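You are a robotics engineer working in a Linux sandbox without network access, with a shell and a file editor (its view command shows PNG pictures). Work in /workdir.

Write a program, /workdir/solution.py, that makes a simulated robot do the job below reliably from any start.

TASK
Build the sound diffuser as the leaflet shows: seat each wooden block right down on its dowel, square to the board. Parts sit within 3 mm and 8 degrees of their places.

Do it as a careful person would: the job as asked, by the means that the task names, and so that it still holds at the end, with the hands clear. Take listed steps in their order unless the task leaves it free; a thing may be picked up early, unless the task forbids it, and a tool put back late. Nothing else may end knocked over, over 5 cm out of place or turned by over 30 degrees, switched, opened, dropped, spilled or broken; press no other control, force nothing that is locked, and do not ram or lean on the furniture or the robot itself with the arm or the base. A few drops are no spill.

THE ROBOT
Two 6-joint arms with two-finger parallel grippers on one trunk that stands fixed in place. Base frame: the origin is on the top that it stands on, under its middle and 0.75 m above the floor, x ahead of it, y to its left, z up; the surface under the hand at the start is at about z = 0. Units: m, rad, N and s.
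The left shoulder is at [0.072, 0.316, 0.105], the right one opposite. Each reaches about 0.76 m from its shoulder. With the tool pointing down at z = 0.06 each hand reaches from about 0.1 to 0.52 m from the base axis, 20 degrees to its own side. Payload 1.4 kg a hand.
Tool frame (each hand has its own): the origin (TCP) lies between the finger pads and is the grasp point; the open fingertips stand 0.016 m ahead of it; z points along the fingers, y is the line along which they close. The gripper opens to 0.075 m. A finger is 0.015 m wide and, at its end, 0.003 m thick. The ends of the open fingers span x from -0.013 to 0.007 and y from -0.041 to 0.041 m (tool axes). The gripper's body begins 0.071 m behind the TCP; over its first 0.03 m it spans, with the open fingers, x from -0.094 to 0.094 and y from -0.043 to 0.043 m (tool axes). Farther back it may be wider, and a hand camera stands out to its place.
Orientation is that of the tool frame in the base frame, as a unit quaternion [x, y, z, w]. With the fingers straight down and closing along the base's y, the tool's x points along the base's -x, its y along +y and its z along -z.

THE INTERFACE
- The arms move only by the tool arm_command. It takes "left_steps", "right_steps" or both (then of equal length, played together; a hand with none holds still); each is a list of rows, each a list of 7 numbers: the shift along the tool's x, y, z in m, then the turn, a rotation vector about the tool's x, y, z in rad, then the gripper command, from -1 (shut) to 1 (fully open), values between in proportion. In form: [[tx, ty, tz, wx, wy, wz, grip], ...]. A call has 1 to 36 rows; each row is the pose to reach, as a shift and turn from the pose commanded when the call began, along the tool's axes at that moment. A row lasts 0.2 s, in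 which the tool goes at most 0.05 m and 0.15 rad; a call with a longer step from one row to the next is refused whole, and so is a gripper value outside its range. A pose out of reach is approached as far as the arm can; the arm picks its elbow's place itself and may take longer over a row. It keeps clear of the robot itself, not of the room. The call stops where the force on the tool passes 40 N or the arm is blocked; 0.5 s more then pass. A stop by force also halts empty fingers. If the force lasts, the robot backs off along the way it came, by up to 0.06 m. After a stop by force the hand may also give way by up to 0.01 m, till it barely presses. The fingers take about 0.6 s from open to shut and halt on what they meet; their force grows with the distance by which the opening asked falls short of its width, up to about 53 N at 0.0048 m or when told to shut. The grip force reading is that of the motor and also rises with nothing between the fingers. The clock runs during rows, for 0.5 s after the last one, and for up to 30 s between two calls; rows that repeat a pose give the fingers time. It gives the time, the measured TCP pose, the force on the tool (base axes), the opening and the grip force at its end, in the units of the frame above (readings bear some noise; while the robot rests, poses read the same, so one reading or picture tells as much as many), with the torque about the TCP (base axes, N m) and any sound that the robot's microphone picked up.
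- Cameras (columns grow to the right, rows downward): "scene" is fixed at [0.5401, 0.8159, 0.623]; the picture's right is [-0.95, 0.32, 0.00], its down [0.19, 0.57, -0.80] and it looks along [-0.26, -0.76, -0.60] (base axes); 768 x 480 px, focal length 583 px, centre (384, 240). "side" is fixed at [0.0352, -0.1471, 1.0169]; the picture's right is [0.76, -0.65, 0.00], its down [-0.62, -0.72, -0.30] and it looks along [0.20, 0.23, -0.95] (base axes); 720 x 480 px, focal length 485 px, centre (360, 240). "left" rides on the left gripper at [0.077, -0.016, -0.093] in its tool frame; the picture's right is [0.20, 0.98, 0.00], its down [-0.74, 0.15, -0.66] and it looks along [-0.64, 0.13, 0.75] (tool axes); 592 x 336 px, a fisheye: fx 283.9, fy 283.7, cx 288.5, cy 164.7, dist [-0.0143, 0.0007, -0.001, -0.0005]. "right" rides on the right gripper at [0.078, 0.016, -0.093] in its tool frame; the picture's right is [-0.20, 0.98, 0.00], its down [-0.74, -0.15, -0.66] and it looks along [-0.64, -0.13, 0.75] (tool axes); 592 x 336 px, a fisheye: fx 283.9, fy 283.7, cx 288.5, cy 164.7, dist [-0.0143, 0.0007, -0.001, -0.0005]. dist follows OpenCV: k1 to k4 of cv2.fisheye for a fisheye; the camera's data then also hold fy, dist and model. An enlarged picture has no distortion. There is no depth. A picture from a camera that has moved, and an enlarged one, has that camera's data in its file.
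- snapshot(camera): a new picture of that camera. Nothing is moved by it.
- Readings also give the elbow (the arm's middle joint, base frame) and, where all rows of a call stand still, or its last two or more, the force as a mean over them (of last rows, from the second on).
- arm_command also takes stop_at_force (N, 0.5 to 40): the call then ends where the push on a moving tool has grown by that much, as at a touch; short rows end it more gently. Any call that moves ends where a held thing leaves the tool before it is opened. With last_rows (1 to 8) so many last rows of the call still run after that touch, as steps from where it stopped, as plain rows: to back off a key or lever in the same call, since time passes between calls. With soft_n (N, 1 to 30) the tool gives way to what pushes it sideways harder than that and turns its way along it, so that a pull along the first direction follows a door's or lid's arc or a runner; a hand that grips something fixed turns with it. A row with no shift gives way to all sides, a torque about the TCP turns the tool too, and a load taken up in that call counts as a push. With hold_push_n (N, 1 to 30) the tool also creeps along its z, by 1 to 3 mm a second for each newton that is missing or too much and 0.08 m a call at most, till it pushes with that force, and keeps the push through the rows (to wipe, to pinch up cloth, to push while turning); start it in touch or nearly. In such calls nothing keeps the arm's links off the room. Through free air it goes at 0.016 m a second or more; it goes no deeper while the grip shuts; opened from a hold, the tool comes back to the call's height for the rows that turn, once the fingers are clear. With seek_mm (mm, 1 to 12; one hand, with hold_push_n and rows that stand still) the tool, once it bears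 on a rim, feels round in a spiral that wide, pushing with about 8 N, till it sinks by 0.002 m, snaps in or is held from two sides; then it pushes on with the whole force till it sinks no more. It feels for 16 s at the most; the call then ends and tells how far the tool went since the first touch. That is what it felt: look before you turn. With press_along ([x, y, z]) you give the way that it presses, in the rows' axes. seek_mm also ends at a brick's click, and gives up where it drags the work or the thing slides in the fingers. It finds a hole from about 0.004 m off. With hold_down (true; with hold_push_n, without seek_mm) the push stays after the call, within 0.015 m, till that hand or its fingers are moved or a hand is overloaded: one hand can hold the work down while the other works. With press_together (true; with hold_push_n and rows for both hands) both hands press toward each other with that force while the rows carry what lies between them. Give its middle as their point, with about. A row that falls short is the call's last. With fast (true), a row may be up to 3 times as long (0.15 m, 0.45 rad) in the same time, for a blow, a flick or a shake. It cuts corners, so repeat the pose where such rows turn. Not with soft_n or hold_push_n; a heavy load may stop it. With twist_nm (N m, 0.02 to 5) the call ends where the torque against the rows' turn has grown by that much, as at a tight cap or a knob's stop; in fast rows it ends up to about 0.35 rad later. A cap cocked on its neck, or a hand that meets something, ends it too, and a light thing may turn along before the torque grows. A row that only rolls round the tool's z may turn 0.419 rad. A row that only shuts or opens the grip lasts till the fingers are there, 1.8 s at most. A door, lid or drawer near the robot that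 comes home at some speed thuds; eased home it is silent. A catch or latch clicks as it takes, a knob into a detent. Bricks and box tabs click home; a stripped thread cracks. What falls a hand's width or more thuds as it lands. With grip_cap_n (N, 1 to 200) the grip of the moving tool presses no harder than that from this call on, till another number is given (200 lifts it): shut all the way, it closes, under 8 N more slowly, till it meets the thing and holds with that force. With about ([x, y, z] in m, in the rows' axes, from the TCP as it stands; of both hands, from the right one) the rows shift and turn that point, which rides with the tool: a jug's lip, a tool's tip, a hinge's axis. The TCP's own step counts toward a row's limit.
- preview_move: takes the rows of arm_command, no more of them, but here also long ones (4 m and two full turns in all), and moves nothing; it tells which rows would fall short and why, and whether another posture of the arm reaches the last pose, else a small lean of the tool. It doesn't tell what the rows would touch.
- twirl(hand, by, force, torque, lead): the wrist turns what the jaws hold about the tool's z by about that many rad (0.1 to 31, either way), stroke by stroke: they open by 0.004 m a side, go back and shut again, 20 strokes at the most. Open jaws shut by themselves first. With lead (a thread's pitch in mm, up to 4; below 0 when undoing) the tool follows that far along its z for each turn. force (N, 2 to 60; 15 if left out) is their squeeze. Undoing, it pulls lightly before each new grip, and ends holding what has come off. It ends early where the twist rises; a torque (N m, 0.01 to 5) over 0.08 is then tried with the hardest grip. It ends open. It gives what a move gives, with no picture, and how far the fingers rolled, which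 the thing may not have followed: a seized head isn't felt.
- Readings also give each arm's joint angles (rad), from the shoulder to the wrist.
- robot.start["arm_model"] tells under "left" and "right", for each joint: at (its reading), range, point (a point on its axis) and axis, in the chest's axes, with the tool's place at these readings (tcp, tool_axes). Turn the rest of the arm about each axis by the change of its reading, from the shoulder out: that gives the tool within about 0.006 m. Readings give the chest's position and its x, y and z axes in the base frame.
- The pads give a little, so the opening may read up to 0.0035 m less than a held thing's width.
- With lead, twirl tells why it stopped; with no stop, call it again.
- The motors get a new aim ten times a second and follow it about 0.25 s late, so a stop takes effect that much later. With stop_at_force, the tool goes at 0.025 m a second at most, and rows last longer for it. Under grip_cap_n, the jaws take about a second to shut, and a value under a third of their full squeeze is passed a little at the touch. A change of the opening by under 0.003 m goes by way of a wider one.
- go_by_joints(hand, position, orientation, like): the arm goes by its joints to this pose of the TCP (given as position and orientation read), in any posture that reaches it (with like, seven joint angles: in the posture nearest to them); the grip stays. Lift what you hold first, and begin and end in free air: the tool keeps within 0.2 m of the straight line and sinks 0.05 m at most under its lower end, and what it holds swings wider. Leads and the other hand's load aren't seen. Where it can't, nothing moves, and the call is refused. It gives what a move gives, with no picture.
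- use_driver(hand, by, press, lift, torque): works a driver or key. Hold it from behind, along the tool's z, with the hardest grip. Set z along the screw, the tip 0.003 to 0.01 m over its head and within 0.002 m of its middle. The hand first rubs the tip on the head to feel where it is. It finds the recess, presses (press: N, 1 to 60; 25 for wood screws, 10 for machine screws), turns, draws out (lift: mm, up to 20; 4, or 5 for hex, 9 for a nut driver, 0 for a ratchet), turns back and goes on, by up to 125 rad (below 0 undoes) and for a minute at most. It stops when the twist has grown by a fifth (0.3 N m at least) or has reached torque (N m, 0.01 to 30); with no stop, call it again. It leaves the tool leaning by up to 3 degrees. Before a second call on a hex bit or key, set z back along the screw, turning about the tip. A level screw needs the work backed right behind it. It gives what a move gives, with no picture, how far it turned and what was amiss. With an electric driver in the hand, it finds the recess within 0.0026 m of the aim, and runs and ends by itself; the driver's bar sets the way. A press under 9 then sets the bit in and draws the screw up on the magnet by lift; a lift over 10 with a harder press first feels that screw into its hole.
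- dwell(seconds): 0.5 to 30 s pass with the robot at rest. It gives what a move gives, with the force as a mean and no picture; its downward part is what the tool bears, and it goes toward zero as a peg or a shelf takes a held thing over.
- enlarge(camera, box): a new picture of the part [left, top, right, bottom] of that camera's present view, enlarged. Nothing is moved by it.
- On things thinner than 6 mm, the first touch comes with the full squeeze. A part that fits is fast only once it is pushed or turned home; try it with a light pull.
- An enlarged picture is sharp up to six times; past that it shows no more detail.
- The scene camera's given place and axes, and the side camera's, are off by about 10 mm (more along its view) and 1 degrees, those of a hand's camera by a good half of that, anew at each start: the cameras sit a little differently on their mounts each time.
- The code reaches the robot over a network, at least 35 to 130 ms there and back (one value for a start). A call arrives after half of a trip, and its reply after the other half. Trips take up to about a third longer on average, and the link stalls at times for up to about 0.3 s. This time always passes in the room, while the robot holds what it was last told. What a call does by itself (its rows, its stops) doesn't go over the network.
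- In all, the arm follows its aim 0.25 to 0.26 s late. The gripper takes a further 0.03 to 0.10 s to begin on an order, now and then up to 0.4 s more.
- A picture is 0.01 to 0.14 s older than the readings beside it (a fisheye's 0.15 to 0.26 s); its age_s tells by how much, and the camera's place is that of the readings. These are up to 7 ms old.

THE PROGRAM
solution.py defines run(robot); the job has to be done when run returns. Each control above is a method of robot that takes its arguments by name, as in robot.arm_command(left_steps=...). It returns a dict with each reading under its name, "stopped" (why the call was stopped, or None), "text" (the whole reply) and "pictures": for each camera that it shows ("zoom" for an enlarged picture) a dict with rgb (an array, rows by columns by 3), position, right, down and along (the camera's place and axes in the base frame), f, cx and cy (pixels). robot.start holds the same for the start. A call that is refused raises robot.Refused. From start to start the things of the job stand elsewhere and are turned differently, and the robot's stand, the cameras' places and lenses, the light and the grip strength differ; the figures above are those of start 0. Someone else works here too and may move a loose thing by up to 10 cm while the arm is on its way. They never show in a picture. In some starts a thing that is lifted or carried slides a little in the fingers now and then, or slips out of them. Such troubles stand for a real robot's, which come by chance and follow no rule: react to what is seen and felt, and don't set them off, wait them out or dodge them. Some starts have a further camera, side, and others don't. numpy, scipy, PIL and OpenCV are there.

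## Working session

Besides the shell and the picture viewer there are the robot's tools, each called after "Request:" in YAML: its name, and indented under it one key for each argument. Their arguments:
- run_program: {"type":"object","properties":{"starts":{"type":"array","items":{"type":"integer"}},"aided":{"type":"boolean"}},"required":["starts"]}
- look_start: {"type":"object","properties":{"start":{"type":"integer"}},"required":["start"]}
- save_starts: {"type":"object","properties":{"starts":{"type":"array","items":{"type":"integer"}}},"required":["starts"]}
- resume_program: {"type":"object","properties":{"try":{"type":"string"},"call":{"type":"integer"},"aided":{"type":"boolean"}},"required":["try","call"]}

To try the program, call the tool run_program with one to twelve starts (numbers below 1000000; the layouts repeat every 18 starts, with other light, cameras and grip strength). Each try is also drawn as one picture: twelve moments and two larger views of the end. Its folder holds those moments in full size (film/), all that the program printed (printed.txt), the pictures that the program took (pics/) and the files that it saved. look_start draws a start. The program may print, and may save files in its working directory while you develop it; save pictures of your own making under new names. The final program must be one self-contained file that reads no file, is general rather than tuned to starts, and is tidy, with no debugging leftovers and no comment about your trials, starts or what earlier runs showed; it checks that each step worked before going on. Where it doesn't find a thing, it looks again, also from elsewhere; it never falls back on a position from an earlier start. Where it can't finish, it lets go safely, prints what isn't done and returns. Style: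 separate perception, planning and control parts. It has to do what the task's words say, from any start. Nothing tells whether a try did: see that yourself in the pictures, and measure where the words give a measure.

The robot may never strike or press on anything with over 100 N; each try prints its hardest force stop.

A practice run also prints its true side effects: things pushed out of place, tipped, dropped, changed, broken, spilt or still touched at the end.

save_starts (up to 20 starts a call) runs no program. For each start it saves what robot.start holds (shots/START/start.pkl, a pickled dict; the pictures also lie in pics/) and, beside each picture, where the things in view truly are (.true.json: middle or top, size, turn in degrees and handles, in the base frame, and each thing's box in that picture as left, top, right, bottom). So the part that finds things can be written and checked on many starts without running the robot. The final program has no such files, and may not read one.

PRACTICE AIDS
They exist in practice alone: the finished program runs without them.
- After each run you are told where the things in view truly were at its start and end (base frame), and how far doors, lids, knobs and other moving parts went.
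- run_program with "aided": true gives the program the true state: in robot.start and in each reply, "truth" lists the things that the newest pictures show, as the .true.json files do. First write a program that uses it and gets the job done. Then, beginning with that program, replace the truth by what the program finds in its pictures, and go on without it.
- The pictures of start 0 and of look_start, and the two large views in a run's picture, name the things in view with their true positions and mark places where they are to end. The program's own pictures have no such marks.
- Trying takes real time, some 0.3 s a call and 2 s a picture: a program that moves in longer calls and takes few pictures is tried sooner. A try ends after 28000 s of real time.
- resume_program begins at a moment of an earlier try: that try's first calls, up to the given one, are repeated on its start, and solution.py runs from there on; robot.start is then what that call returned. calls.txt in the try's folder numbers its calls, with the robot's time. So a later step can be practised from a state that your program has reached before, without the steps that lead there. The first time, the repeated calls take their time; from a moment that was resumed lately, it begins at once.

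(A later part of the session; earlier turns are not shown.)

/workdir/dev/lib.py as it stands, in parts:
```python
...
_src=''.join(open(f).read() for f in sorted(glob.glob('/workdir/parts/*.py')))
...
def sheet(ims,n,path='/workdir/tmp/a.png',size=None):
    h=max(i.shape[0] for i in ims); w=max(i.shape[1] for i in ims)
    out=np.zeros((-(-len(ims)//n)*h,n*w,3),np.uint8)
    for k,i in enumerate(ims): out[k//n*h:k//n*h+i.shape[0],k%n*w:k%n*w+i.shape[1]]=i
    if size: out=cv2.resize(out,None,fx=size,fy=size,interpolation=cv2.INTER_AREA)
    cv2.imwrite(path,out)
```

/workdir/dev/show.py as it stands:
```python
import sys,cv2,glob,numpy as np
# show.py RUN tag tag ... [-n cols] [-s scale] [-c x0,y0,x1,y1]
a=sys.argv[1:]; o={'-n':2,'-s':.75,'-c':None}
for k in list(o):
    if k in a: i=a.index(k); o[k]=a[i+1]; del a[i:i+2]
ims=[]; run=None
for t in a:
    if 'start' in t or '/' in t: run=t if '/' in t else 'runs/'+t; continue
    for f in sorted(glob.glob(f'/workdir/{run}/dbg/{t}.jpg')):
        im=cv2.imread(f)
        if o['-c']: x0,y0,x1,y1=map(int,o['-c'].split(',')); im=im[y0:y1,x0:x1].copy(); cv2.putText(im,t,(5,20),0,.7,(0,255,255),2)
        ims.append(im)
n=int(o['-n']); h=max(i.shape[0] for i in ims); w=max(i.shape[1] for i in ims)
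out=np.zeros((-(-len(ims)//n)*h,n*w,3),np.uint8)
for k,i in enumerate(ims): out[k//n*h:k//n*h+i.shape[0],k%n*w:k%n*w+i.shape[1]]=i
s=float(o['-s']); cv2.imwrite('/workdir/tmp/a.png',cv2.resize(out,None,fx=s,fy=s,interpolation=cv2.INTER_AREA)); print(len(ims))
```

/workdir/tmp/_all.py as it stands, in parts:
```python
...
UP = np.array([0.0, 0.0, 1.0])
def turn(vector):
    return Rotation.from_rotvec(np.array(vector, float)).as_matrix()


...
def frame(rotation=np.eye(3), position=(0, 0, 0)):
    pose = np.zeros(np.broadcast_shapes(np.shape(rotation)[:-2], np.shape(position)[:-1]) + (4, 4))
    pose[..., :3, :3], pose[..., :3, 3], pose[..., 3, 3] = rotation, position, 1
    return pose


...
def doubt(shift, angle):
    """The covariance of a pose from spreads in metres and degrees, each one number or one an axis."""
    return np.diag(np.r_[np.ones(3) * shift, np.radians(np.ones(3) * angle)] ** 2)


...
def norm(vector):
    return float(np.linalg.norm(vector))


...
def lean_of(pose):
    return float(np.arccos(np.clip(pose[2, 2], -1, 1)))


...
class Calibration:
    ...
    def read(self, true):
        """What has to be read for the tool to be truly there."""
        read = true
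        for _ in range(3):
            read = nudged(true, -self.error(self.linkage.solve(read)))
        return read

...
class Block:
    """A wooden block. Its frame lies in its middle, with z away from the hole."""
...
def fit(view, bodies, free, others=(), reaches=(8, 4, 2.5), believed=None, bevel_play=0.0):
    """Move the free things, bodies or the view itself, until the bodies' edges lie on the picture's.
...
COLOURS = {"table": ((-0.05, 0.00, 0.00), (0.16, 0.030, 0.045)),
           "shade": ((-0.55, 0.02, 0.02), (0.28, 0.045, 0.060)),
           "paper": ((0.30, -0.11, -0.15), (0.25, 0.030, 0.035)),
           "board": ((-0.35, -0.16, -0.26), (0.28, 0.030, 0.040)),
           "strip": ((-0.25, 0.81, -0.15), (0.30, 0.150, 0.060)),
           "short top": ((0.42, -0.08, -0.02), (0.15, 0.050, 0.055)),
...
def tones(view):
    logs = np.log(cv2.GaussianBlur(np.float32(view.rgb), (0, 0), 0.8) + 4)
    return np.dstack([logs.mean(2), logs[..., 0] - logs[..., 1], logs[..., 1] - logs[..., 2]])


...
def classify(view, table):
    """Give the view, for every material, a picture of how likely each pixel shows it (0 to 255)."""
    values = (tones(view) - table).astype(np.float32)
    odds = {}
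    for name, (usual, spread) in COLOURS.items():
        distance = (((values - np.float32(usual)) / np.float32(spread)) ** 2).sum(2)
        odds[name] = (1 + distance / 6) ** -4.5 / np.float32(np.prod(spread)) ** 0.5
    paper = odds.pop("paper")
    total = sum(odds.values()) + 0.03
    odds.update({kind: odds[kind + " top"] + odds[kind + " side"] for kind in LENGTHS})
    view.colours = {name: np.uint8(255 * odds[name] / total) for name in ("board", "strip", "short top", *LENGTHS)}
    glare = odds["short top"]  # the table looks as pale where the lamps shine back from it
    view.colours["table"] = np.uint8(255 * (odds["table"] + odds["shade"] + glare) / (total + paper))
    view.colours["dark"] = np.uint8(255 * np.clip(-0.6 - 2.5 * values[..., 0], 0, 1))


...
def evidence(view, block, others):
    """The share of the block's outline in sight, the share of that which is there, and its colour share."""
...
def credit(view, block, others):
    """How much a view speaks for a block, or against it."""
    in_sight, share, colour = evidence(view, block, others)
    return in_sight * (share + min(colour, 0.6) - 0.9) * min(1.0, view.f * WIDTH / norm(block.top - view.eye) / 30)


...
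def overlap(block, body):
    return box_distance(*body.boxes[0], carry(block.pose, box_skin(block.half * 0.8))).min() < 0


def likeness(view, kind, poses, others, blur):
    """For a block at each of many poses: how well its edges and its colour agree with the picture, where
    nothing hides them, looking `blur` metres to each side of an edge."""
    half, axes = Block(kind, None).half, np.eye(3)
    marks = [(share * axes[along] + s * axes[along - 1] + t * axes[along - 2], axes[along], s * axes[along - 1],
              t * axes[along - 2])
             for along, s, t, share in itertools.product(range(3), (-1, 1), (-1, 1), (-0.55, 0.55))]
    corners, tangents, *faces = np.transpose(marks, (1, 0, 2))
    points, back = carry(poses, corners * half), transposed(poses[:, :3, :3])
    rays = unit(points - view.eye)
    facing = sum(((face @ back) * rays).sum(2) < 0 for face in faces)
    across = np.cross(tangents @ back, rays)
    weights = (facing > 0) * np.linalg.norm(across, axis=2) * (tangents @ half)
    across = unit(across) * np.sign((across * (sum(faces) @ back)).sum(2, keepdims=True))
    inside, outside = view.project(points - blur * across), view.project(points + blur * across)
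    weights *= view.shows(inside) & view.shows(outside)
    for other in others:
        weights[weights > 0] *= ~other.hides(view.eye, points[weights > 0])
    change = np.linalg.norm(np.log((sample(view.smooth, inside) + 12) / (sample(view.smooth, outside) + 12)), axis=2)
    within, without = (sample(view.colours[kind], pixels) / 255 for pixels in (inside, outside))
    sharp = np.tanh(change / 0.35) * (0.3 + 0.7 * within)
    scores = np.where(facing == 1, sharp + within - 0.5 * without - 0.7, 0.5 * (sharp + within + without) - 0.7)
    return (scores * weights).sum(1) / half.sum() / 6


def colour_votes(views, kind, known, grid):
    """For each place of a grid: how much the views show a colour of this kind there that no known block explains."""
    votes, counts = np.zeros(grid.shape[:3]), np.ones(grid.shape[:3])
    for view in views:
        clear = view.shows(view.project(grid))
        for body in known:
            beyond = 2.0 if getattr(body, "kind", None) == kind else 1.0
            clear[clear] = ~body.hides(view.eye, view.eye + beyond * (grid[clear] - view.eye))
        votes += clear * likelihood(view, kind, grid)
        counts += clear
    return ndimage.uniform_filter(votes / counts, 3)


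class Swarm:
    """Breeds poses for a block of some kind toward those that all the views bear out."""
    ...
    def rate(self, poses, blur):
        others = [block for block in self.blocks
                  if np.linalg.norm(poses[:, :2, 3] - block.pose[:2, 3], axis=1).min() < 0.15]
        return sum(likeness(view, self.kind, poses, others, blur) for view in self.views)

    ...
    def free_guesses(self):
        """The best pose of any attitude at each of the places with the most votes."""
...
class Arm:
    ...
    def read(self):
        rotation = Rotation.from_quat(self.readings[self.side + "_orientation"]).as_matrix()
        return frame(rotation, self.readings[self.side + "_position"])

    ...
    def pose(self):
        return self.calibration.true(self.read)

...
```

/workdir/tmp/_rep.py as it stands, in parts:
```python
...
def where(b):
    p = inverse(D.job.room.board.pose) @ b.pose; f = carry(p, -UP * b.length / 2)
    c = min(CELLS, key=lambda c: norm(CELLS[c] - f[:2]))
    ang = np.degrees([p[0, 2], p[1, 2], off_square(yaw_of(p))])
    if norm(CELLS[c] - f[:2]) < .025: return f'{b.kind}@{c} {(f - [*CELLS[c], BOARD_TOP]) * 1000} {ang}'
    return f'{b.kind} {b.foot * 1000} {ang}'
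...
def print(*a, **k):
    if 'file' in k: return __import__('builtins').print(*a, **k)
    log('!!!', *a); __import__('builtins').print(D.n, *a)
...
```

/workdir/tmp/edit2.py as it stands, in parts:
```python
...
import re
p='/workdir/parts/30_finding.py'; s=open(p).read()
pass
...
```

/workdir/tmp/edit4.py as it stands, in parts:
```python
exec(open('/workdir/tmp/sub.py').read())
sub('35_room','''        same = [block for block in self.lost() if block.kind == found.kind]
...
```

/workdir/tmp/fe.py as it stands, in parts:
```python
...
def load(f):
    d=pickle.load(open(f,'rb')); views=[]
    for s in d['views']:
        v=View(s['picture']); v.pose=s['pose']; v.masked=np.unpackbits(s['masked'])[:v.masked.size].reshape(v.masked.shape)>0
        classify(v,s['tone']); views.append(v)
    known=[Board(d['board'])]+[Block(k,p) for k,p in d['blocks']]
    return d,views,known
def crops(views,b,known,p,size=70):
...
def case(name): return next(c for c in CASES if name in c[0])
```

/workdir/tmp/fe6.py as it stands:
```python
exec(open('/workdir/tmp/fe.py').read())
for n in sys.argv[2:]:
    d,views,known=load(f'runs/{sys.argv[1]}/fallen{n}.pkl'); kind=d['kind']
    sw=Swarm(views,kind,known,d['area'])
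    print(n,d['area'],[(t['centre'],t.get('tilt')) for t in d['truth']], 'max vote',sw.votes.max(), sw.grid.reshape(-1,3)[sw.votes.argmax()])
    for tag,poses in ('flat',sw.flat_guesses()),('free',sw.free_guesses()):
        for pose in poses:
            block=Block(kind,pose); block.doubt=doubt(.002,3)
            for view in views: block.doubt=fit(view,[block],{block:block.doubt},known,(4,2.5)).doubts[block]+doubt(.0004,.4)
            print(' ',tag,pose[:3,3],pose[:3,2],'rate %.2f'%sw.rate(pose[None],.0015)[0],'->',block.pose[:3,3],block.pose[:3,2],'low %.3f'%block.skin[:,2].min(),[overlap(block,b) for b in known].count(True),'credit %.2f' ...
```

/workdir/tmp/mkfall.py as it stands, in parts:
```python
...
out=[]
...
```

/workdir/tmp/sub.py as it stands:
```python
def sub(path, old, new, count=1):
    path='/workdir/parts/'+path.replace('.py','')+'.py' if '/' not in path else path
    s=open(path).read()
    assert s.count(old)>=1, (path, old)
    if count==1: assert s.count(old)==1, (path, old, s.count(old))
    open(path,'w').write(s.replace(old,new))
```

```bash
cd /workdir; cat tmp/mkfall.py; cat tmp/tone2.py | head -40; cat parts/37_eyes.py
```

```text
exec(open('/workdir/dev/lib.py').read())
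import re
out=[]
for run in sorted({os.path.dirname(f) for f in glob.glob('runs/*/fallen*.pkl')}):
    n=int(run.split('start')[1]); i=n%18
    tb=upright([.32 if i==13 else .37,YB[i],0])
    try: start,rec=pickle.load(open(run+'/rec.pkl','rb')); truths=[r.get('truth') for _,_,r in rec]; del rec,start
    except Exception as e: truths=None; print(run,e)
    for f in sorted(glob.glob(run+'/fallen*.pkl'),key=lambda f:int(re.findall(r'(\d+)\.pkl',f)[0])):
        d=pickle.load(open(f,'rb')); k=int(re.findall(r'(\d+)\.pkl',f)[0])
        T=d['board']@inverse(tb)
        ts=list(d['truth'])
        if truths:
            for tr in truths[max(k-9,0):k][::-1]: ts+=[t for t in tr or [] if t['name'].startswith(d['kind']+' w')]
        c=[]
        for t in ts:
            p=carry(T,np.array(t['centre']))
            if any(norm(b[:3,3]-p)<.015 for _,b in d['blocks']) or any(norm(p-q[0])<.004 for q in c): continue
            c.append((p,t['yaw'],t.get('tilt',0)))
        out.append((f,d['kind'],c,d['found'],d['area'],len(d['views'])))
        a=d['area']
        print(f[5:],d['kind'],len(d['views']),[(np.round(p*1000).astype(int).tolist(),t,bool(a[0]<p[0]<a[1] and a[2]<p[1]<a[3])) for p,y,t in c],'found',None if d['found'] is None else round(1000*min([norm(d['found'][:3,3]-p) for p,_,_ in c]+[.999])))
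pickle.dump(out,open('tmp/fall.pkl','wb'))
exec(open('/workdir/tmp/cv.py').read())
import collections
def side_of(v,run):
    return 'left' if v.eye[1]>0 else 'right'
def true_tones(run):
    st,rec=pickle.load(open(f'/workdir/runs/{run}/rec.pkl','rb')); by=collections.defaultdict(list)
    for n,k,r in rec[:75]:
        if n=='snapshot' and len(by[k['camera']])<5:
            v=View(r['pictures'][k['camera']]); m=inverse(frame(Rotation.from_quat(st[k['camera']+'_orientation']).as_matrix(),st[k['camera']+'_position']))@View(st['pictures'][k['camera']]).given
            Fingers(OPEN).mask_in(v,m,.003); by[k['camera']].append(v)
    return {s:table_tone(vs) for s,vs in by.items()}, {tuple(np.round(r['pictures'][k['camera']]['position'],4)):k['camera'] for n,k,r in rec if n=='snapshot'}
if __name__=='__main__':
  S=collections.defaultdict(list); ims=[]; TT={}
  for f in sorted(glob.glob('/workdir/tmp/carve/*.pkl')):
    run=os.path.basename(f)[:-4]; tt,who=true_tones(run); TT[run]=tt,who; print(run,tt)
    views,bodies=load(f)
    for mode in (0,1):
        for v in views:
            if v.fisheye is None: continue
            if mode: classify(v,tt[who[tuple(np.round(v.picture['position'],4))]])
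            for b in bodies[1:]:
                o=[x for x in bodies if x is not b]; i,s,c=evidence(v,b,o)
                if i>.6 and s>.7: S[b.kind,mode].append(c); S['round',mode].append(table_round(v,b,o))
    c=Clutter(); c.carve(views,bodies); ims.append(cmap(c,bodies,f[-6:-4]+' %d'%len(views)))
  for k in sorted(S): print(k,len(S[k]),np.percentile(S[k],[2,10,50]))
  sheet(ims,3,size=.95)


# ======================================================================================
# Perception at work: taking the pictures
# ======================================================================================


class Eyes:
    """Takes pictures, locates them in the room and learns from them."""

    def __init__(self, robot, room, arms):
        self.robot, self.room, self.arms = robot, room, arms
        self.fixed = {name: picture for name, picture in robot.start["pictures"].items() if name not in SIDES}
        self.tones, self.corrections = {}, {}

    def hand_view(self, arm):
        reply = self.robot.snapshot(camera=arm.side)
        arm.readings.update(reply)
        view = arm.view_of(reply["pictures"][arm.side], arm.read)
        view.mask_balls(arm.other.balls(), 0.015)
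        view.mask_balls(arm.link_balls(2), -0.005)
        return view

    def fixed_view(self, name, points):
        """A picture from a fixed camera, enlarged to some points; or None if it does not see them."""
        whole = View(self.fixed[name])
        pixels = whole.project(points)
        pixels = pixels[whole.shows(pixels)]
        if len(pixels) < 2:
            return None
        zoom = np.clip((whole.size / (np.ptp(pixels, axis=0) + 30)).min(), 1, 6)
        corner = np.clip((pixels.min(0) + pixels.max(0) - whole.size / zoom) / 2, 0, whole.size * (1 - 1 / zoom))
        box = np.r_[corner, corner + whole.size / zoom].astype(int).tolist()
        view = View(self.robot.enlarge(camera=name, box=box)["pictures"]["zoom"])
        view.pose = self.corrections.get(name, np.eye(4)) @ view.given
        for arm in self.arms:
            view.mask_balls(arm.balls(), 0.015)
        return view

    def locate_fixed(self, name, view, start=None):
        """Locate a fixed camera's view, and keep how far that camera is from its given place."""
        believed = self.corrections.get(name, np.eye(4)) @ view.given
        view.pose = believed if start is None else start
        if start is None and name not in self.corrections:
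            align(view, self.room.bodies(), 0.05)
        if self.room.locate(view, doubt(0.015, 1.5), believed) is None:
            view.pose = believed
        else:
            self.corrections[name] = view.pose @ inverse(view.given)

    def locate_hand(self, arm, view, read, start=None):
        """Locate a hand's view that was taken at this reading, and teach the arm's calibration."""
        before = arm.calibration.arrive(arm.linkage.solve(read))
        tool = arm.calibration.true(read)
        believed = tool @ arm.mount
        to_camera = lever(believed[:3, 3] - tool[:3, 3])
        view.pose = believed if start is None else start
        after = self.room.locate(view, to_camera @ before @ to_camera.T, believed)
        if after is None and start is None:
            align(view, self.room.bodies(), np.clip(3 * np.sqrt(np.diag(before)[3:].max()), 0.03, 0.12))
            after = self.room.locate(view, to_camera @ before @ to_camera.T, believed)
        if after is None:
            view.pose = believed
            return False
        back = np.linalg.inv(to_camera)
        arm.calibration.learn(before, back @ after @ back.T, twist_between(tool, view.pose @ inverse(arm.mount)))
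        return True

    def measure_load(self, arm, view):
        """Bring the grip up to date, seeing whether the block has slid in the fingers, and mask the block."""
        block, tool, others = arm.held, view.pose @ inverse(arm.mount), self.room.bodies()
        block.pose, pinch = tool @ inverse(arm.first_grip), tool @ upright(PAD)
        spread = doubt([0.0004, 0.0008, 0.0004], [0.5, 0.1, 0.5])
        slid = find_slide(view, block, pinch, others)
        if slid is not None:
            block.pose, spread = slid, doubt(0.0007, 0.5)
        to_block = lever(block.pose[:3, 3] - pinch[:3, 3]) @ block_diag(tool[:3, :3], tool[:3, :3])
        edges = fit(view, [block], {block: to_block @ spread @ to_block.T}, others, (4, 2.5), bevel_play=0.0014)
        count, share = edges.support()
        measured = count > 15 and share > 0.55
        if measured:
            arm.grip = inverse(block.pose) @ tool
            arm.first_grip = arm.first_grip if slid is None else arm.grip
        block.pose = tool @ inverse(arm.grip)
        view.mask([view.local(carry(block.pose, box_corners(block.half)))], 4)
        return measured

    def look(self, arm):
        """One picture from a hand: its load, its own place and the blocks in sight are brought up to date."""
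        view = self.hand_view(arm)
        classify(view, self.tones[arm.side])
        if arm.held is not None:
            self.measure_load(arm, view)
        located = self.locate_hand(arm, view, arm.read)
        self.room.review(view)
        return view if located else None

    def glance(self, points):
        """Check the blocks round some points with the fixed cameras. Gives the views."""
        views = []
        for name in self.corrections:
            view = self.fixed_view(name, points)
            if view is not None:
                classify(view, self.tones[name])
                self.room.locate(view, doubt(0.002, 0.15), reaches=(5, 2.5))
                self.room.review(view)
                views.append(view)
        return views

    def take_in(self, fixed_views, hand_views):
        """Build the room from the survey: lists of (camera, view) and of (arm, reading, view)."""
        named = fixed_views + [(arm.side, view) for arm, _, view in hand_views]
        for name in {name for name, _ in named}:
            self.tones[name] = table_tone([view for camera, view in named if camera == name])
        for name, view in named:
            classify(view, self.tones[name])
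        boards = {view: find_board(view) for _, view in named}
        boards = {view: pose for view, pose in boards.items() if pose is not None}
        if not boards:
            return False
        if self.room.board is None:
            x, y, yaw = np.median([[*pose[:2, 3], yaw_of(pose)] for pose in boards.values()], axis=0)
            self.room.board = Board(upright([x, y, 0], yaw))
        starts = {view: self.room.board.pose @ inverse(pose) @ view.given for view, pose in boards.items()}
        located = []
        for arm, read, view in sorted(hand_views, key=lambda entry: entry[2] not in starts):
            if self.locate_hand(arm, view, read, starts.get(view)) or any(
                    other is arm and seen in starts for other, _, seen in hand_views):
                located.append(view)
        for name, view in sorted(fixed_views, key=lambda entry: entry[1] not in starts):
            if view in starts or name in self.corrections:
                self.locate_fixed(name, view, starts.get(view))
            if name in self.corrections:
                located.append(view)
        self.room.collect(sorted(located, key=lambda view: view.fisheye is not None))
        for name, view in reversed(fixed_views):
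            self.locate_fixed(name, view)
        for arm, read, view in hand_views:
            self.locate_hand(arm, view, read, view.pose)
        return True
```

```bash
cd /workdir; sed -e "s#runs/\*/fallen\*.pkl#runs/02[56]*/fallen*.pkl#; s#tmp/fall.pkl#tmp/fall2.pkl#" tmp/mkfall.py > tmp/mkfall2.py; python3 tmp/mkfall2.py > tmp/mkfall2.txt 2>&1; wc -l tmp/mkfall2.txt
cat > tmp/fe7.py <<'E'
exec(open('/workdir/tmp/fe.py').read())
CASES=pickle.load(open('/workdir/tmp/fall2.pkl','rb'))
def paper_share(view,table):
    values=(tones(view)-table).astype(np.float32); odds={}
    for name,(usual,spread) in COLOURS.items():
        distance=(((values-np.float32(usual))/np.float32(spread))**2).sum(2)
        odds[name]=(1+distance/6)**-4.5/np.float32(np.prod(spread))**.5
    return odds['paper']/(sum(odds.values())+.03)
def peaks(sw,n=10):
    votes,places=sw.votes.ravel().copy(),sw.grid.reshape(-1,3); out=[]
    for _ in range(n):
        out.append((votes.max(),places[votes.argmax()])); votes[np.linalg.norm(places-out[-1][1],axis=1)<.02+sw.length/2]=0
    return out
for f,kind,c,found,area,n in CASES:
    if kind!='short': continue
    c=[x for x in c if area[0]<x[0][0]<area[1] and area[2]<x[0][1]<area[3]]
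    if not c: continue
    d,views,known=load(f); res=[]
    for mode in 0,1:
        if mode:
            for v,s in zip(views,d['views']): v.colours['short']=np.uint8(v.colours['short']*(1-paper_share(v,s['tone'])))
        pk=peaks(Swarm(views,kind,known,area))
        hit=[i for i,(v,p) in enumerate(pk) if any(norm(p-x[0])<.03 for x in c)]
        other=max([v for i,(v,p) in enumerate(pk) if i not in hit])
        res.append('rank %2d vote %.2f other %.2f'%(hit[0] if hit else 99,pk[hit[0]][0] if hit else 0,other))
    print(f[5:],*res,'found' if found is not None and any(norm(found[:3,3]-x[0])<.01 for x in c) else 'NONE' if found is None else 'WRONG',sep=' | ',flush=True)
E
python3 tmp/fe7.py
```

```text
98 tmp/mkfall2.txt
025_start38/fallen146.pkl | rank  0 vote 0.53 other 0.48 | rank  0 vote 0.51 other 0.47 | found
025_start38/fallen168.pkl | rank  0 vote 0.72 other 0.53 | rank  0 vote 0.71 other 0.41 | found
025_start40/fallen158.pkl | rank  0 vote 0.64 other 0.57 | rank  0 vote 0.63 other 0.35 | found
025_start40/fallen182.pkl | rank  0 vote 0.64 other 0.59 | rank  0 vote 0.64 other 0.58 | found
025_start40/fallen206.pkl | rank  1 vote 0.54 other 0.56 | rank  0 vote 0.54 other 0.43 | found
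025_start40/fallen230.pkl | rank  0 vote 0.58 other 0.55 | rank  0 vote 0.57 other 0.42 | found
025_start40/fallen255.pkl | rank  4 vote 0.41 other 0.52 | rank  0 vote 0.40 other 0.36 | NONE
025_start40/fallen275.pkl | rank 99 vote 0.00 other 0.61 | rank  0 vote 0.46 other 0.44 | NONE
025_start40/fallen296.pkl | rank 99 vote 0.00 other 0.52 | rank  3 vote 0.36 other 0.43 | NONE
025_start40/fallen316.pkl | rank  7 vote 0.50 other 0.61 | rank  0 vote 0.49 other 0.41 | NONE
025_start42/fallen138.pkl | rank  0 vote 0.64 other 0.50 | rank  0 vote 0.63 other 0.46 | found
025_start45/fallen155.pkl | rank  0 vote 0.73 other 0.45 | rank  0 vote 0.73 other 0.44 | found
025_start46/fallen131.pkl | rank  0 vote 0.71 other 0.60 | rank  0 vote 0.69 other 0.56 | found
025_start48/fallen131.pkl | rank  0 vote 0.65 other 0.41 | rank  0 vote 0.64 other 0.40 | found
025_start48/fallen153.pkl | rank  0 vote 0.63 other 0.48 | rank  0 vote 0.63 other 0.46 | found
025_start52/fallen145.pkl | rank  0 vote 0.81 other 0.78 | rank  0 vote 0.80 other 0.77 | found
025_start53/fallen155.pkl | rank  0 vote 0.74 other 0.55 | rank  0 vote 0.72 other 0.46 | found
026_start31/fallen126.pkl | rank  0 vote 0.66 other 0.54 | rank  0 vote 0.66 other 0.50 | found
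026_start31/fallen185.pkl | rank  0 vote 0.76 other 0.61 | rank  0 vote 0.75 other 0.60 | found
026_start31/fallen243.pkl | rank  0 vote 0.78 other 0.52 | rank  0 vote 0.76 other 0.40 | found
026_start31/fallen305.pkl | rank  9 vote 0.59 other 0.72 | rank  0 vote 0.65 other 0.27 | found
026_start31/fallen360.pkl | rank 99 vote 0.00 other 0.69 | rank  0 vote 0.39 other 0.27 | NONE
026_start31/fallen376.pkl | rank  9 vote 0.46 other 0.72 | rank  0 vote 0.45 other 0.36 | NONE
026_start31/fallen398.pkl | rank  9 vote 0.61 other 0.67 | rank  0 vote 0.61 other 0.55 | WRONG
026_start31/fallen457.pkl | rank 99 vote 0.00 other 0.68 | rank  0 vote 0.29 other 0.29 | NONE
026_start31/fallen476.pkl | rank 99 vote 0.00 other 0.73 | rank  0 vote 0.41 other 0.36 | NONE
026_start31/fallen499.pkl | rank 99 vote 0.00 other 0.68 | rank  0 vote 0.57 other 0.47 | WRONG
026_start31/fallen560.pkl | rank 99 vote 0.00 other 0.70 | rank  0 vote 0.53 other 0.48 | WRONG
026_start31/fallen615.pkl | rank 99 vote 0.00 other 0.65 | rank  1 vote 0.36 other 0.40 | NONE
026_start31/fallen634.pkl | rank 99 vote 0.00 other 0.71 | rank  0 vote 0.47 other 0.40 | NONE
026_start31/fallen669.pkl | rank  0 vote 0.69 other 0.67 | rank  0 vote 0.67 other 0.46 | NONE
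026_start31/fallen685.pkl | rank  5 vote 0.57 other 0.72 | rank  0 vote 0.57 other 0.43 | NONE
026_start31/fallen1246.pkl | rank  2 vote 0.62 other 0.65 | rank  0 vote 0.62 other 0.49 | found
026_start33/fallen089.pkl | rank  0 vote 0.58 other 0.54 | rank  0 vote 0.57 other 0.54 | found
026_start33/fallen148.pkl | rank  0 vote 0.71 other 0.70 | rank  0 vote 0.67 other 0.58 | found
026_start33/fallen234.pkl | rank  0 vote 0.51 other 0.38 | rank  0 vote 0.50 other 0.36 | found
026_start33/fallen291.pkl | rank  0 vote 0.67 other 0.50 | rank  0 vote 0.66 other 0.42 | found
026_start33/fallen375.pkl | rank  0 vote 0.79 other 0.75 | rank  0 vote 0.75 other 0.60 | found
026_start33/fallen432.pkl | rank  0 vote 0.70 other 0.56 | rank  0 vote 0.69 other 0.53 | found
026_start35/fallen086.pkl | rank  0 vote 0.82 other 0.56 | rank  0 vote 0.81 other 0.54 | found
026_start35/fallen144.pkl | rank  0 vote 0.63 other 0.42 | rank  0 vote 0.58 other 0.50 | found
026_start35/fallen196.pkl | rank  0 vote 0.70 other 0.35 | rank  0 vote 0.69 other 0.32 | found
026_start35/fallen276.pkl | rank  0 vote 0.77 other 0.61 | rank  0 vote 0.75 other 0.34 | found
026_start35/fallen334.pkl | rank  0 vote 0.64 other 0.43 | rank  0 vote 0.60 other 0.30 | found
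026_start35/fallen393.pkl | rank  0 vote 0.71 other 0.50 | rank  0 vote 0.64 other 0.54 | found
026_start40/fallen090.pkl | rank  0 vote 0.65 other 0.44 | rank  0 vote 0.64 other 0.42 | found
026_start40/fallen153.pkl | rank  0 vote 0.67 other 0.58 | rank  0 vote 0.66 other 0.58 | NONE
026_start40/fallen169.pkl | rank  0 vote 0.70 other 0.41 | rank  0 vote 0.70 other 0.41 | NONE
026_start40/fallen188.pkl | rank  0 vote 0.57 other 0.54 | rank  0 vote 0.57 other 0.40 | NONE
026_start40/fallen206.pkl | rank  1 vote 0.62 other 0.63 | rank  0 vote 0.62 other 0.35 | NONE
026_start40/fallen230.pkl | rank  0 vote 0.67 other 0.57 | rank  0 vote 0.67 other 0.47 | NONE
026_start40/fallen251.pkl | rank  0 vote 0.76 other 0.65 | rank  0 vote 0.76 other 0.48 | NONE
026_start40/fallen284.pkl | rank  0 vote 0.50 other 0.39 | rank  0 vote 0.49 other 0.31 | NONE
026_start40/fallen338.pkl | rank  0 vote 0.57 other 0.37 | rank  0 vote 0.56 other 0.35 | NONE
026_start40/fallen406.pkl | rank  0 vote 0.58 other 0.40 | rank  0 vote 0.58 other 0.40 | NONE
026_start40/fallen463.pkl | rank  0 vote 0.46 other 0.41 | rank  0 vote 0.46 other 0.40 | NONE
026_start40/fallen578.pkl | rank  3 vote 0.52 other 0.55 | rank  0 vote 0.52 other 0.32 | NONE
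026_start40/fallen602.pkl | rank  0 vote 0.70 other 0.64 | rank  0 vote 0.69 other 0.37 | found
026_start40/fallen716.pkl | rank  0 vote 0.71 other 0.44 | rank  0 vote 0.70 other 0.44 | found
```

```bash
cd /workdir; grep "026_start40" tmp/mkfall2.txt | cut -c1-200; python3 tmp/fe6.py 026_start40 153 169 | grep -v flat;  python3 dev/show.py 026_start40 'f153_*' -n 3 -s .45
```

```text
026_start40/fallen090.pkl short 5 [([337, 66, 43], 33, True)] found 1
026_start40/fallen153.pkl short 5 [([329, -34, 24], 26, True)] found None
026_start40/fallen169.pkl short 8 [([329, -34, 24], 26, True)] found None
026_start40/fallen188.pkl short 5 [([329, -34, 24], 26, True)] found None
026_start40/fallen206.pkl short 8 [([329, -34, 24], 26, True)] found None
026_start40/fallen230.pkl short 6 [([329, -34, 24], 26, True)] found None
026_start40/fallen251.pkl short 10 [([329, -34, 24], 26, True)] found None
026_start40/fallen284.pkl short 6 [([329, -34, 24], 26, True)] found None
026_start40/fallen338.pkl short 6 [([329, -34, 24], 26, True)] found None
026_start40/fallen406.pkl short 6 [([328, -34, 24], 26, True)] found None
026_start40/fallen463.pkl short 6 [([329, -34, 24], 26, True)] found None
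026_start40/fallen578.pkl short 7 [([328, -35, 24], 26, True)] found None
026_start40/fallen602.pkl short 11 [([328, -35, 24], 26, True)] found 2
026_start40/fallen716.pkl short 6 [([199, 292, 20], 90, True)] found 1
153 [ 0.227  0.467 -0.07   0.17 ] [([0.333, -0.04, 0.024], 26), ([0.225, 0.313, 0.015], 0), ([0.159, 0.213, 0.015], 0)] max vote 0.6659694989106751 [ 0.339 -0.038  0.028]
  free [ 0.33  -0.047  0.028] [ 0.794 -0.311  0.523] rate 0.37 -> [ 0.33  -0.046  0.029] [ 0.79  -0.304  0.532] low -0.001 1 credit -0.14
  free [ 0.324 -0.04   0.046] [ 0.734 -0.529  0.425] rate 0.01 -> [ 0.325 -0.042  0.044] [ 0.751 -0.519  0.408] low 0.017 1 credit -0.30
  free [ 0.489 -0.029  0.051] [ 0.923 -0.088  0.375] rate -0.33 -> [ 0.486 -0.028  0.051] [ 0.906 -0.067  0.417] low 0.021 0 credit -0.19
169 [ 0.227  0.467 -0.07   0.17 ] [([0.333, -0.04, 0.024], 26), ([0.225, 0.313, 0.015], 0), ([0.159, 0.213, 0.015], 0)] max vote 0.6993489988588028 [ 0.331 -0.038  0.036]
  free [ 0.33  -0.042  0.031] [ 0.826 -0.356  0.437] rate 0.80 -> [ 0.33  -0.043  0.03 ] [ 0.822 -0.366  0.437] low 0.004 1 credit 0.76
  free [ 0.33  -0.04   0.023] [-0.95   0.301  0.087] rate 0.41 -> [ 0.33  -0.04   0.022] [-0.947  0.295  0.13 ] low -0.003 0 credit 0.13
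  free [ 0.326 -0.042  0.061] [0.266 0.904 0.335] rate -0.22 -> [ 0.327 -0.043  0.059] [0.26  0.909 0.324] low 0.034 0 credit -0.33
5
```

View /workdir/tmp/a.png

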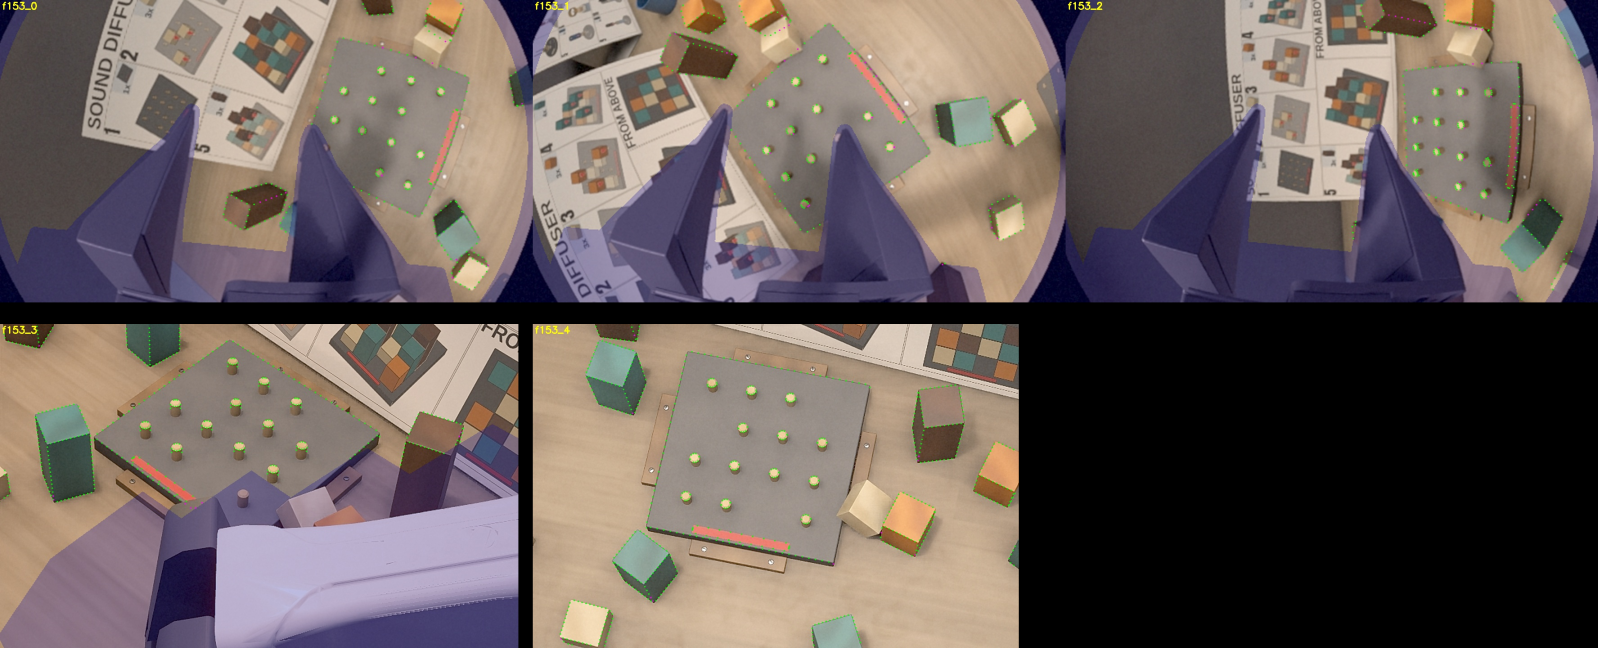

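```bash
cd /workdir; cat > tmp/fe8.py <<'E'
exec(open('/workdir/tmp/fe.py').read())
CASES=pickle.load(open('/workdir/tmp/fall2.pkl','rb'))
ims=[]
for n in sys.argv[2:]:
    f=f'runs/{sys.argv[1]}/fallen{n}.pkl'; d,views,known=load(f); kind=d['kind']; p,yaw,tilt=case(f)[2][0]
    sw=Swarm(views,kind,known,d['area']); r=np.random.default_rng(0); N=20000
    az=r.uniform(0,2*np.pi,N); t=np.radians(tilt+r.normal(size=N))
    poses=frame(turn(np.c_[np.cos(az)*t,np.sin(az)*t,0*t])@turn(np.outer(r.uniform(0,np.pi/2,N),UP)),p+r.normal(size=(N,3))*.001)
    s=sw.rate(poses,.0015); pose=poses[s.argmax()]
    block=Block(kind,pose); block.doubt=doubt(.002,3)
    for view in views: block.doubt=fit(view,[block],{block:block.doubt},known,(4,2.5)).doubts[block]+doubt(.0004,.4)
    print(n,pose[:3,3],pose[:3,2],'rates',[round(sw.rate(pose[None],b)[0],2) for b in sw.BLURS],'->',block.pose[:3,3],'overlap',[overlap(block,b) for b in known].count(True),'credit',np.array([credit(v,block,known) for v in views]),np.array([evidence(v,block,known) for v in views]).T)
    for q in sw.free_guesses(): print('   free',q[:3,3],q[:3,2],[round(sw.rate(q[None],b)[0],2) for b in sw.BLURS])
    ims+=crops(views,block,known,p)
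    for v in views[:6]: v.rgb=np.dstack([v.colours[kind]]*3)
    ims+=crops(views,None,known,p)
sheet(ims,6,size=.8)
E
python3 tmp/fe8.py 026_start40 153 188
```

```text
153 [ 0.328 -0.035  0.024] [-0.051 -0.452  0.891] rates [np.float64(-0.0), np.float64(-0.02), np.float64(-0.02), np.float64(0.02), np.float64(0.01), np.float64(-0.08)] -> [ 0.329 -0.034  0.024] overlap 0 credit [ 0.347  0.49   0.48  -0.     0.415] [[0.98  1.    0.981 0.    0.86 ]
 [0.896 0.943 0.98  0.    0.975]
 [0.358 0.447 0.409 0.    0.408]]
   free [ 0.33  -0.042  0.031] [ 0.793 -0.416  0.444] [np.float64(0.72), np.float64(0.7), np.float64(0.65), np.float64(0.65), np.float64(0.52), np.float64(0.36)]
   free [ 0.326 -0.046  0.042] [ 0.866 -0.238  0.439] [np.float64(0.66), np.float64(0.6), np.float64(0.53), np.float64(0.45), np.float64(0.25), np.float64(0.08)]
   free [ 0.485 -0.03   0.057] [ 0.753 -0.383  0.536] [np.float64(0.21), np.float64(0.02), np.float64(-0.09), np.float64(-0.2), np.float64(-0.31), np.float64(-0.37)]
188 [ 0.328 -0.036  0.023] [-0.055 -0.454  0.889] rates [np.float64(-0.12), np.float64(-0.16), np.float64(-0.17), np.float64(-0.18), np.float64(-0.25), np.float64(-0.35)] -> [ 0.329 -0.034  0.024] overlap 0 credit [ 0.031  0.401  0.328 -0.     0.417] [[0.462 0.975 1.    0.    0.862]
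 [0.889 0.974 0.974 0.    0.98 ]
 [0.086 0.376 0.323 0.    0.403]]
   free [ 0.332 -0.047  0.03 ] [ 0.91  -0.064  0.41 ] [np.float64(0.42), np.float64(0.3), np.float64(0.25), np.float64(0.23), np.float64(0.15), np.float64(0.07)]
   free [ 0.501 -0.032  0.024] [-0.899  0.113 -0.422] [np.float64(0.4), np.float64(0.37), np.float64(0.27), np.float64(0.22), np.float64(0.12), np.float64(0.01)]
   free [0.535 0.203 0.058] [ 0.288 -0.943 -0.168] [np.float64(0.43), np.float64(0.42), np.float64(0.42), np.float64(0.42), np.float64(0.44), np.float64(0.36)]
```

View /workdir/tmp/a.png

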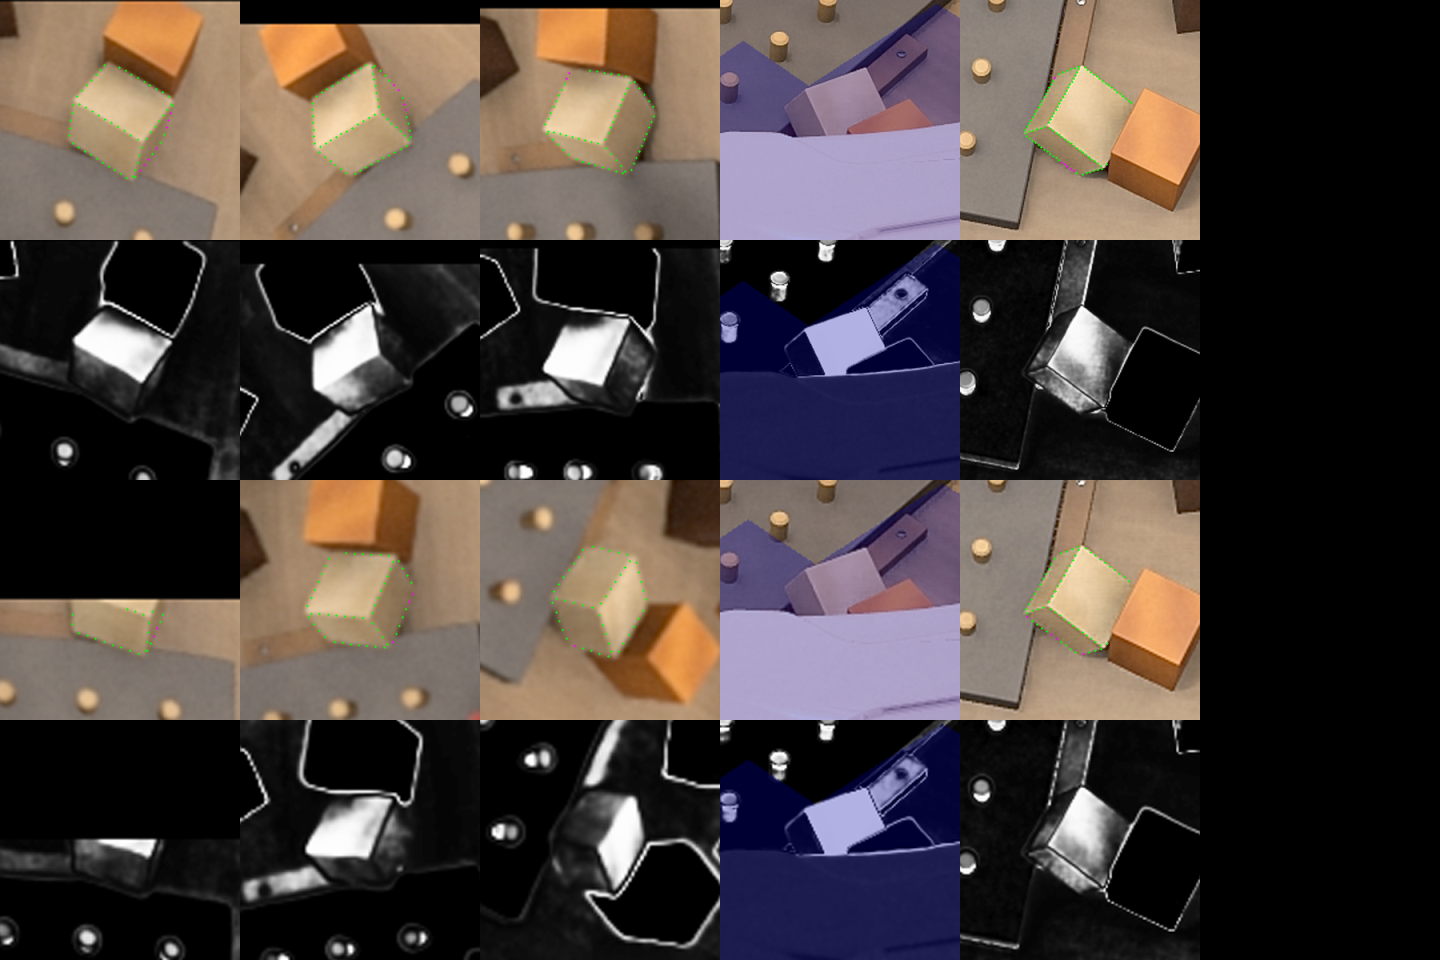

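```bash
cd /workdir; python3 - <<'E'
exec(open('/workdir/tmp/sub.py').read())
sub('30_finding','''    paper = odds.pop("paper")
    total = sum(odds.values()) + 0.03
''','''    total = sum(odds.values()) + 0.03
''')
sub('30_finding','''(odds["table"] + odds["shade"] + glare) / (total + paper))''','''(odds["table"] + odds["shade"] + glare) / total)''')
E
cat > tmp/fe9.py <<'E'
exec(open('/workdir/tmp/fe.py').read())
CASES=pickle.load(open('/workdir/tmp/fall2.pkl','rb'))
import inspect
src=_src[_src.index('def likeness'):_src.index('def colour_votes')]
old=src[src.index('    sharp = '):src.index('    return (scores')]
V={'base':old,
 'edge12':'    scores = np.tanh(change / 0.12) - 0.5\n',
 'edge2c':'    scores = np.tanh(change / 0.2) - 0.5 + 0.25 * np.where(facing == 1, within - without, within + without - 1)\n',
 'edge1c':'    scores = np.tanh(change / 0.12) - 0.6 + 0.3 * np.where(facing == 1, within - 0.5 * without, 0.5 * (within + without))\n',
}
L={}
for k,v in V.items():
    exec(src.replace(old,v)); L[k]=likeness
PART=int(sys.argv[1])
for f,kind,c,found,area,n in CASES[PART::2]:
    c=[x for x in c if area[0]<x[0][0]<area[1] and area[2]<x[0][1]<area[3]]
    if not c or kind!='short': continue
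    d,views,known=load(f); sw=Swarm(views,kind,known,area); res=[]
    for k in L:
        likeness=L[k]; pose=next(sw.free_guesses(),None)
        if pose is None: res.append(k+' none'); continue
        b=Block(kind,pose); b.doubt=doubt(.002,3)
        for view in views: b.doubt=fit(view,[b],{b:b.doubt},known,(4,2.5)).doubts[b]+doubt(.0004,.4)
        t=np.degrees(lean_of(b.pose)); ok=any(norm(b.pose[:3,3]-p)<.004 and min(abs(t-tt),abs(180-t-tt))<5 for p,y,tt in c)
        res.append('%s %s %5.2f'%(k,'OK ' if ok else '-- ',sum(credit(v,b,known) for v in views)))
    print(f[5:].replace('fallen',''),*res,sep=' | ',flush=True)
E
python3 -c "exec(open('/workdir/dev/lib.py').read())"; export OMP_NUM_THREADS=1 OPENBLAS_NUM_THREADS=1; (python3 tmp/fe9.py 0 > tmp/o0.txt 2>&1 &) ; python3 tmp/fe9.py 1 > tmp/o1.txt 2>&1; sleep 20; cat tmp/o0.txt tmp/o1.txt | sort
```

```text
025_start38/146.pkl | base --   0.61 | edge12 OK   1.40 | edge2c OK   1.40 | edge1c OK   1.40
025_start38/168.pkl | base OK   1.92 | edge12 OK   1.93 | edge2c OK   1.95 | edge1c OK   1.94
025_start40/158.pkl | base OK   3.10 | edge12 OK   3.17 | edge2c OK   3.09 | edge1c OK   3.21
025_start40/182.pkl | base OK   2.03 | edge12 OK   2.05 | edge2c OK   2.08 | edge1c OK   2.08
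025_start40/206.pkl | base OK   1.61 | edge12 OK   1.66 | edge2c OK   1.62 | edge1c OK   1.62
025_start40/230.pkl | base OK   1.55 | edge12 OK   1.59 | edge2c OK   1.59 | edge1c OK   1.56
025_start40/255.pkl | base OK   1.40 | edge12 OK   1.43 | edge2c OK   1.36 | edge1c OK   1.43
025_start40/275.pkl | base OK   2.44 | edge12 --   0.53 | edge2c OK   2.46 | edge1c OK   2.52
025_start40/296.pkl | base OK   1.12 | edge12 --  -0.08 | edge2c OK   1.13 | edge1c OK   0.56
025_start40/316.pkl | base OK   1.86 | edge12 OK   1.84 | edge2c OK   1.78 | edge1c OK   1.78
025_start42/138.pkl | base OK   2.66 | edge12 OK   2.66 | edge2c OK   2.68 | edge1c OK   2.69
025_start45/155.pkl | base OK   2.79 | edge12 OK   2.77 | edge2c OK   2.77 | edge1c OK   2.76
025_start46/131.pkl | base OK   2.43 | edge12 OK   2.43 | edge2c OK   2.43 | edge1c OK   2.38
025_start48/131.pkl | base OK   2.07 | edge12 OK   1.94 | edge2c OK   1.94 | edge1c OK   2.00
025_start48/153.pkl | base OK   1.96 | edge12 OK   2.07 | edge2c OK   2.02 | edge1c OK   2.04
025_start52/145.pkl | base OK   3.39 | edge12 OK   3.31 | edge2c OK   3.31 | edge1c OK   3.32
025_start53/155.pkl | base OK   2.41 | edge12 OK   2.42 | edge2c OK   2.42 | edge1c OK   2.42
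026_start31/1246.pkl | base --   0.61 | edge12 --   0.40 | edge2c OK   0.90 | edge1c --   0.38
026_start31/126.pkl | base OK   2.59 | edge12 OK   2.57 | edge2c OK   2.57 | edge1c OK   2.57
026_start31/185.pkl | base OK   3.09 | edge12 OK   3.09 | edge2c OK   3.07 | edge1c OK   3.09
026_start31/243.pkl | base OK   3.72 | edge12 OK   3.73 | edge2c OK   3.74 | edge1c OK   3.72
026_start31/305.pkl | base OK   2.79 | edge12 OK   2.72 | edge2c OK   2.79 | edge1c OK   2.73
026_start31/360.pkl | base OK   1.62 | edge12 OK   1.60 | edge2c OK   1.58 | edge1c OK   1.60
026_start31/376.pkl | base OK   3.15 | edge12 OK   3.13 | edge2c OK   3.11 | edge1c OK   3.11
026_start31/398.pkl | base OK   1.42 | edge12 OK   1.25 | edge2c OK   1.40 | edge1c OK   1.41
026_start31/457.pkl | base OK   0.92 | edge12 OK   0.94 | edge2c OK   0.94 | edge1c OK   0.93
026_start31/476.pkl | base OK   1.92 | edge12 OK   1.92 | edge2c OK   1.91 | edge1c OK   1.89
026_start31/499.pkl | base OK   1.69 | edge12 OK   1.71 | edge2c OK   1.67 | edge1c OK   1.73
026_start31/560.pkl | base OK   1.39 | edge12 OK   1.46 | edge2c OK   1.48 | edge1c OK   1.39
026_start31/615.pkl | base --  -0.37 | edge12 OK   0.82 | edge2c --  -0.18 | edge1c OK   0.82
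026_start31/634.pkl | base OK   1.78 | edge12 OK   1.79 | edge2c OK   1.80 | edge1c OK   1.82
026_start31/669.pkl | base --   0.99 | edge12 OK   2.31 | edge2c OK   2.28 | edge1c OK   2.31
026_start31/685.pkl | base OK   2.54 | edge12 OK   2.56 | edge2c OK   2.52 | edge1c OK   2.51
026_start33/089.pkl | base OK   3.10 | edge12 OK   3.05 | edge2c OK   3.03 | edge1c OK   3.03
026_start33/148.pkl | base OK   2.99 | edge12 OK   2.94 | edge2c OK   2.93 | edge1c OK   2.94
026_start33/234.pkl | base OK   3.32 | edge12 OK   3.32 | edge2c OK   3.31 | edge1c OK   3.31
026_start33/291.pkl | base OK   3.12 | edge12 OK   3.20 | edge2c OK   3.14 | edge1c OK   3.13
026_start33/375.pkl | base OK   2.61 | edge12 OK   2.63 | edge2c OK   2.67 | edge1c OK   2.62
026_start33/432.pkl | base OK   2.92 | edge12 OK   2.93 | edge2c OK   2.91 | edge1c OK   2.92
026_start35/086.pkl | base OK   3.64 | edge12 OK   3.63 | edge2c OK   3.67 | edge1c OK   3.63
026_start35/144.pkl | base OK   2.90 | edge12 OK   2.89 | edge2c OK   2.90 | edge1c OK   2.94
026_start35/196.pkl | base OK   3.30 | edge12 OK   3.32 | edge2c OK   3.32 | edge1c OK   3.30
026_start35/276.pkl | base OK   3.67 | edge12 OK   3.67 | edge2c OK   3.67 | edge1c OK   3.67
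026_start35/334.pkl | base OK   3.07 | edge12 OK   3.07 | edge2c OK   3.07 | edge1c OK   3.06
026_start35/393.pkl | base OK   3.27 | edge12 OK   3.29 | edge2c OK   3.28 | edge1c OK   3.26
026_start40/090.pkl | base OK   2.68 | edge12 OK   2.67 | edge2c OK   2.71 | edge1c OK   2.69
026_start40/153.pkl | base --  -0.10 | edge12 OK   1.74 | edge2c OK   1.74 | edge1c OK   1.76
026_start40/169.pkl | base --   0.90 | edge12 OK   2.73 | edge2c OK   2.73 | edge1c OK   2.75
026_start40/188.pkl | base --   0.00 | edge12 OK   1.18 | edge2c OK   1.17 | edge1c OK   1.17
026_start40/206.pkl | base --   0.61 | edge12 OK   1.75 | edge2c OK   1.74 | edge1c OK   1.75
026_start40/230.pkl | base --   0.41 | edge12 OK   1.28 | edge2c OK   1.30 | edge1c OK   1.29
026_start40/251.pkl | base --   1.16 | edge12 OK   2.44 | edge2c OK   2.42 | edge1c OK   2.37
026_start40/284.pkl | base --  -0.30 | edge12 OK   1.50 | edge2c OK   1.48 | edge1c OK   1.49
026_start40/338.pkl | base --  -0.18 | edge12 OK   1.65 | edge2c OK   1.65 | edge1c OK   1.66
026_start40/406.pkl | base --  -0.01 | edge12 OK   1.86 | edge2c OK   1.90 | edge1c OK   1.94
026_start40/463.pkl | base --  -0.46 | edge12 OK   1.29 | edge2c OK   1.29 | edge1c OK   1.30
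026_start40/578.pkl | base --   0.03 | edge12 --  -0.07 | edge2c OK   0.61 | edge1c OK   0.62
026_start40/716.pkl | base OK   3.38 | edge12 OK   3.40 | edge2c OK   3.37 | edge1c OK   3.36
```

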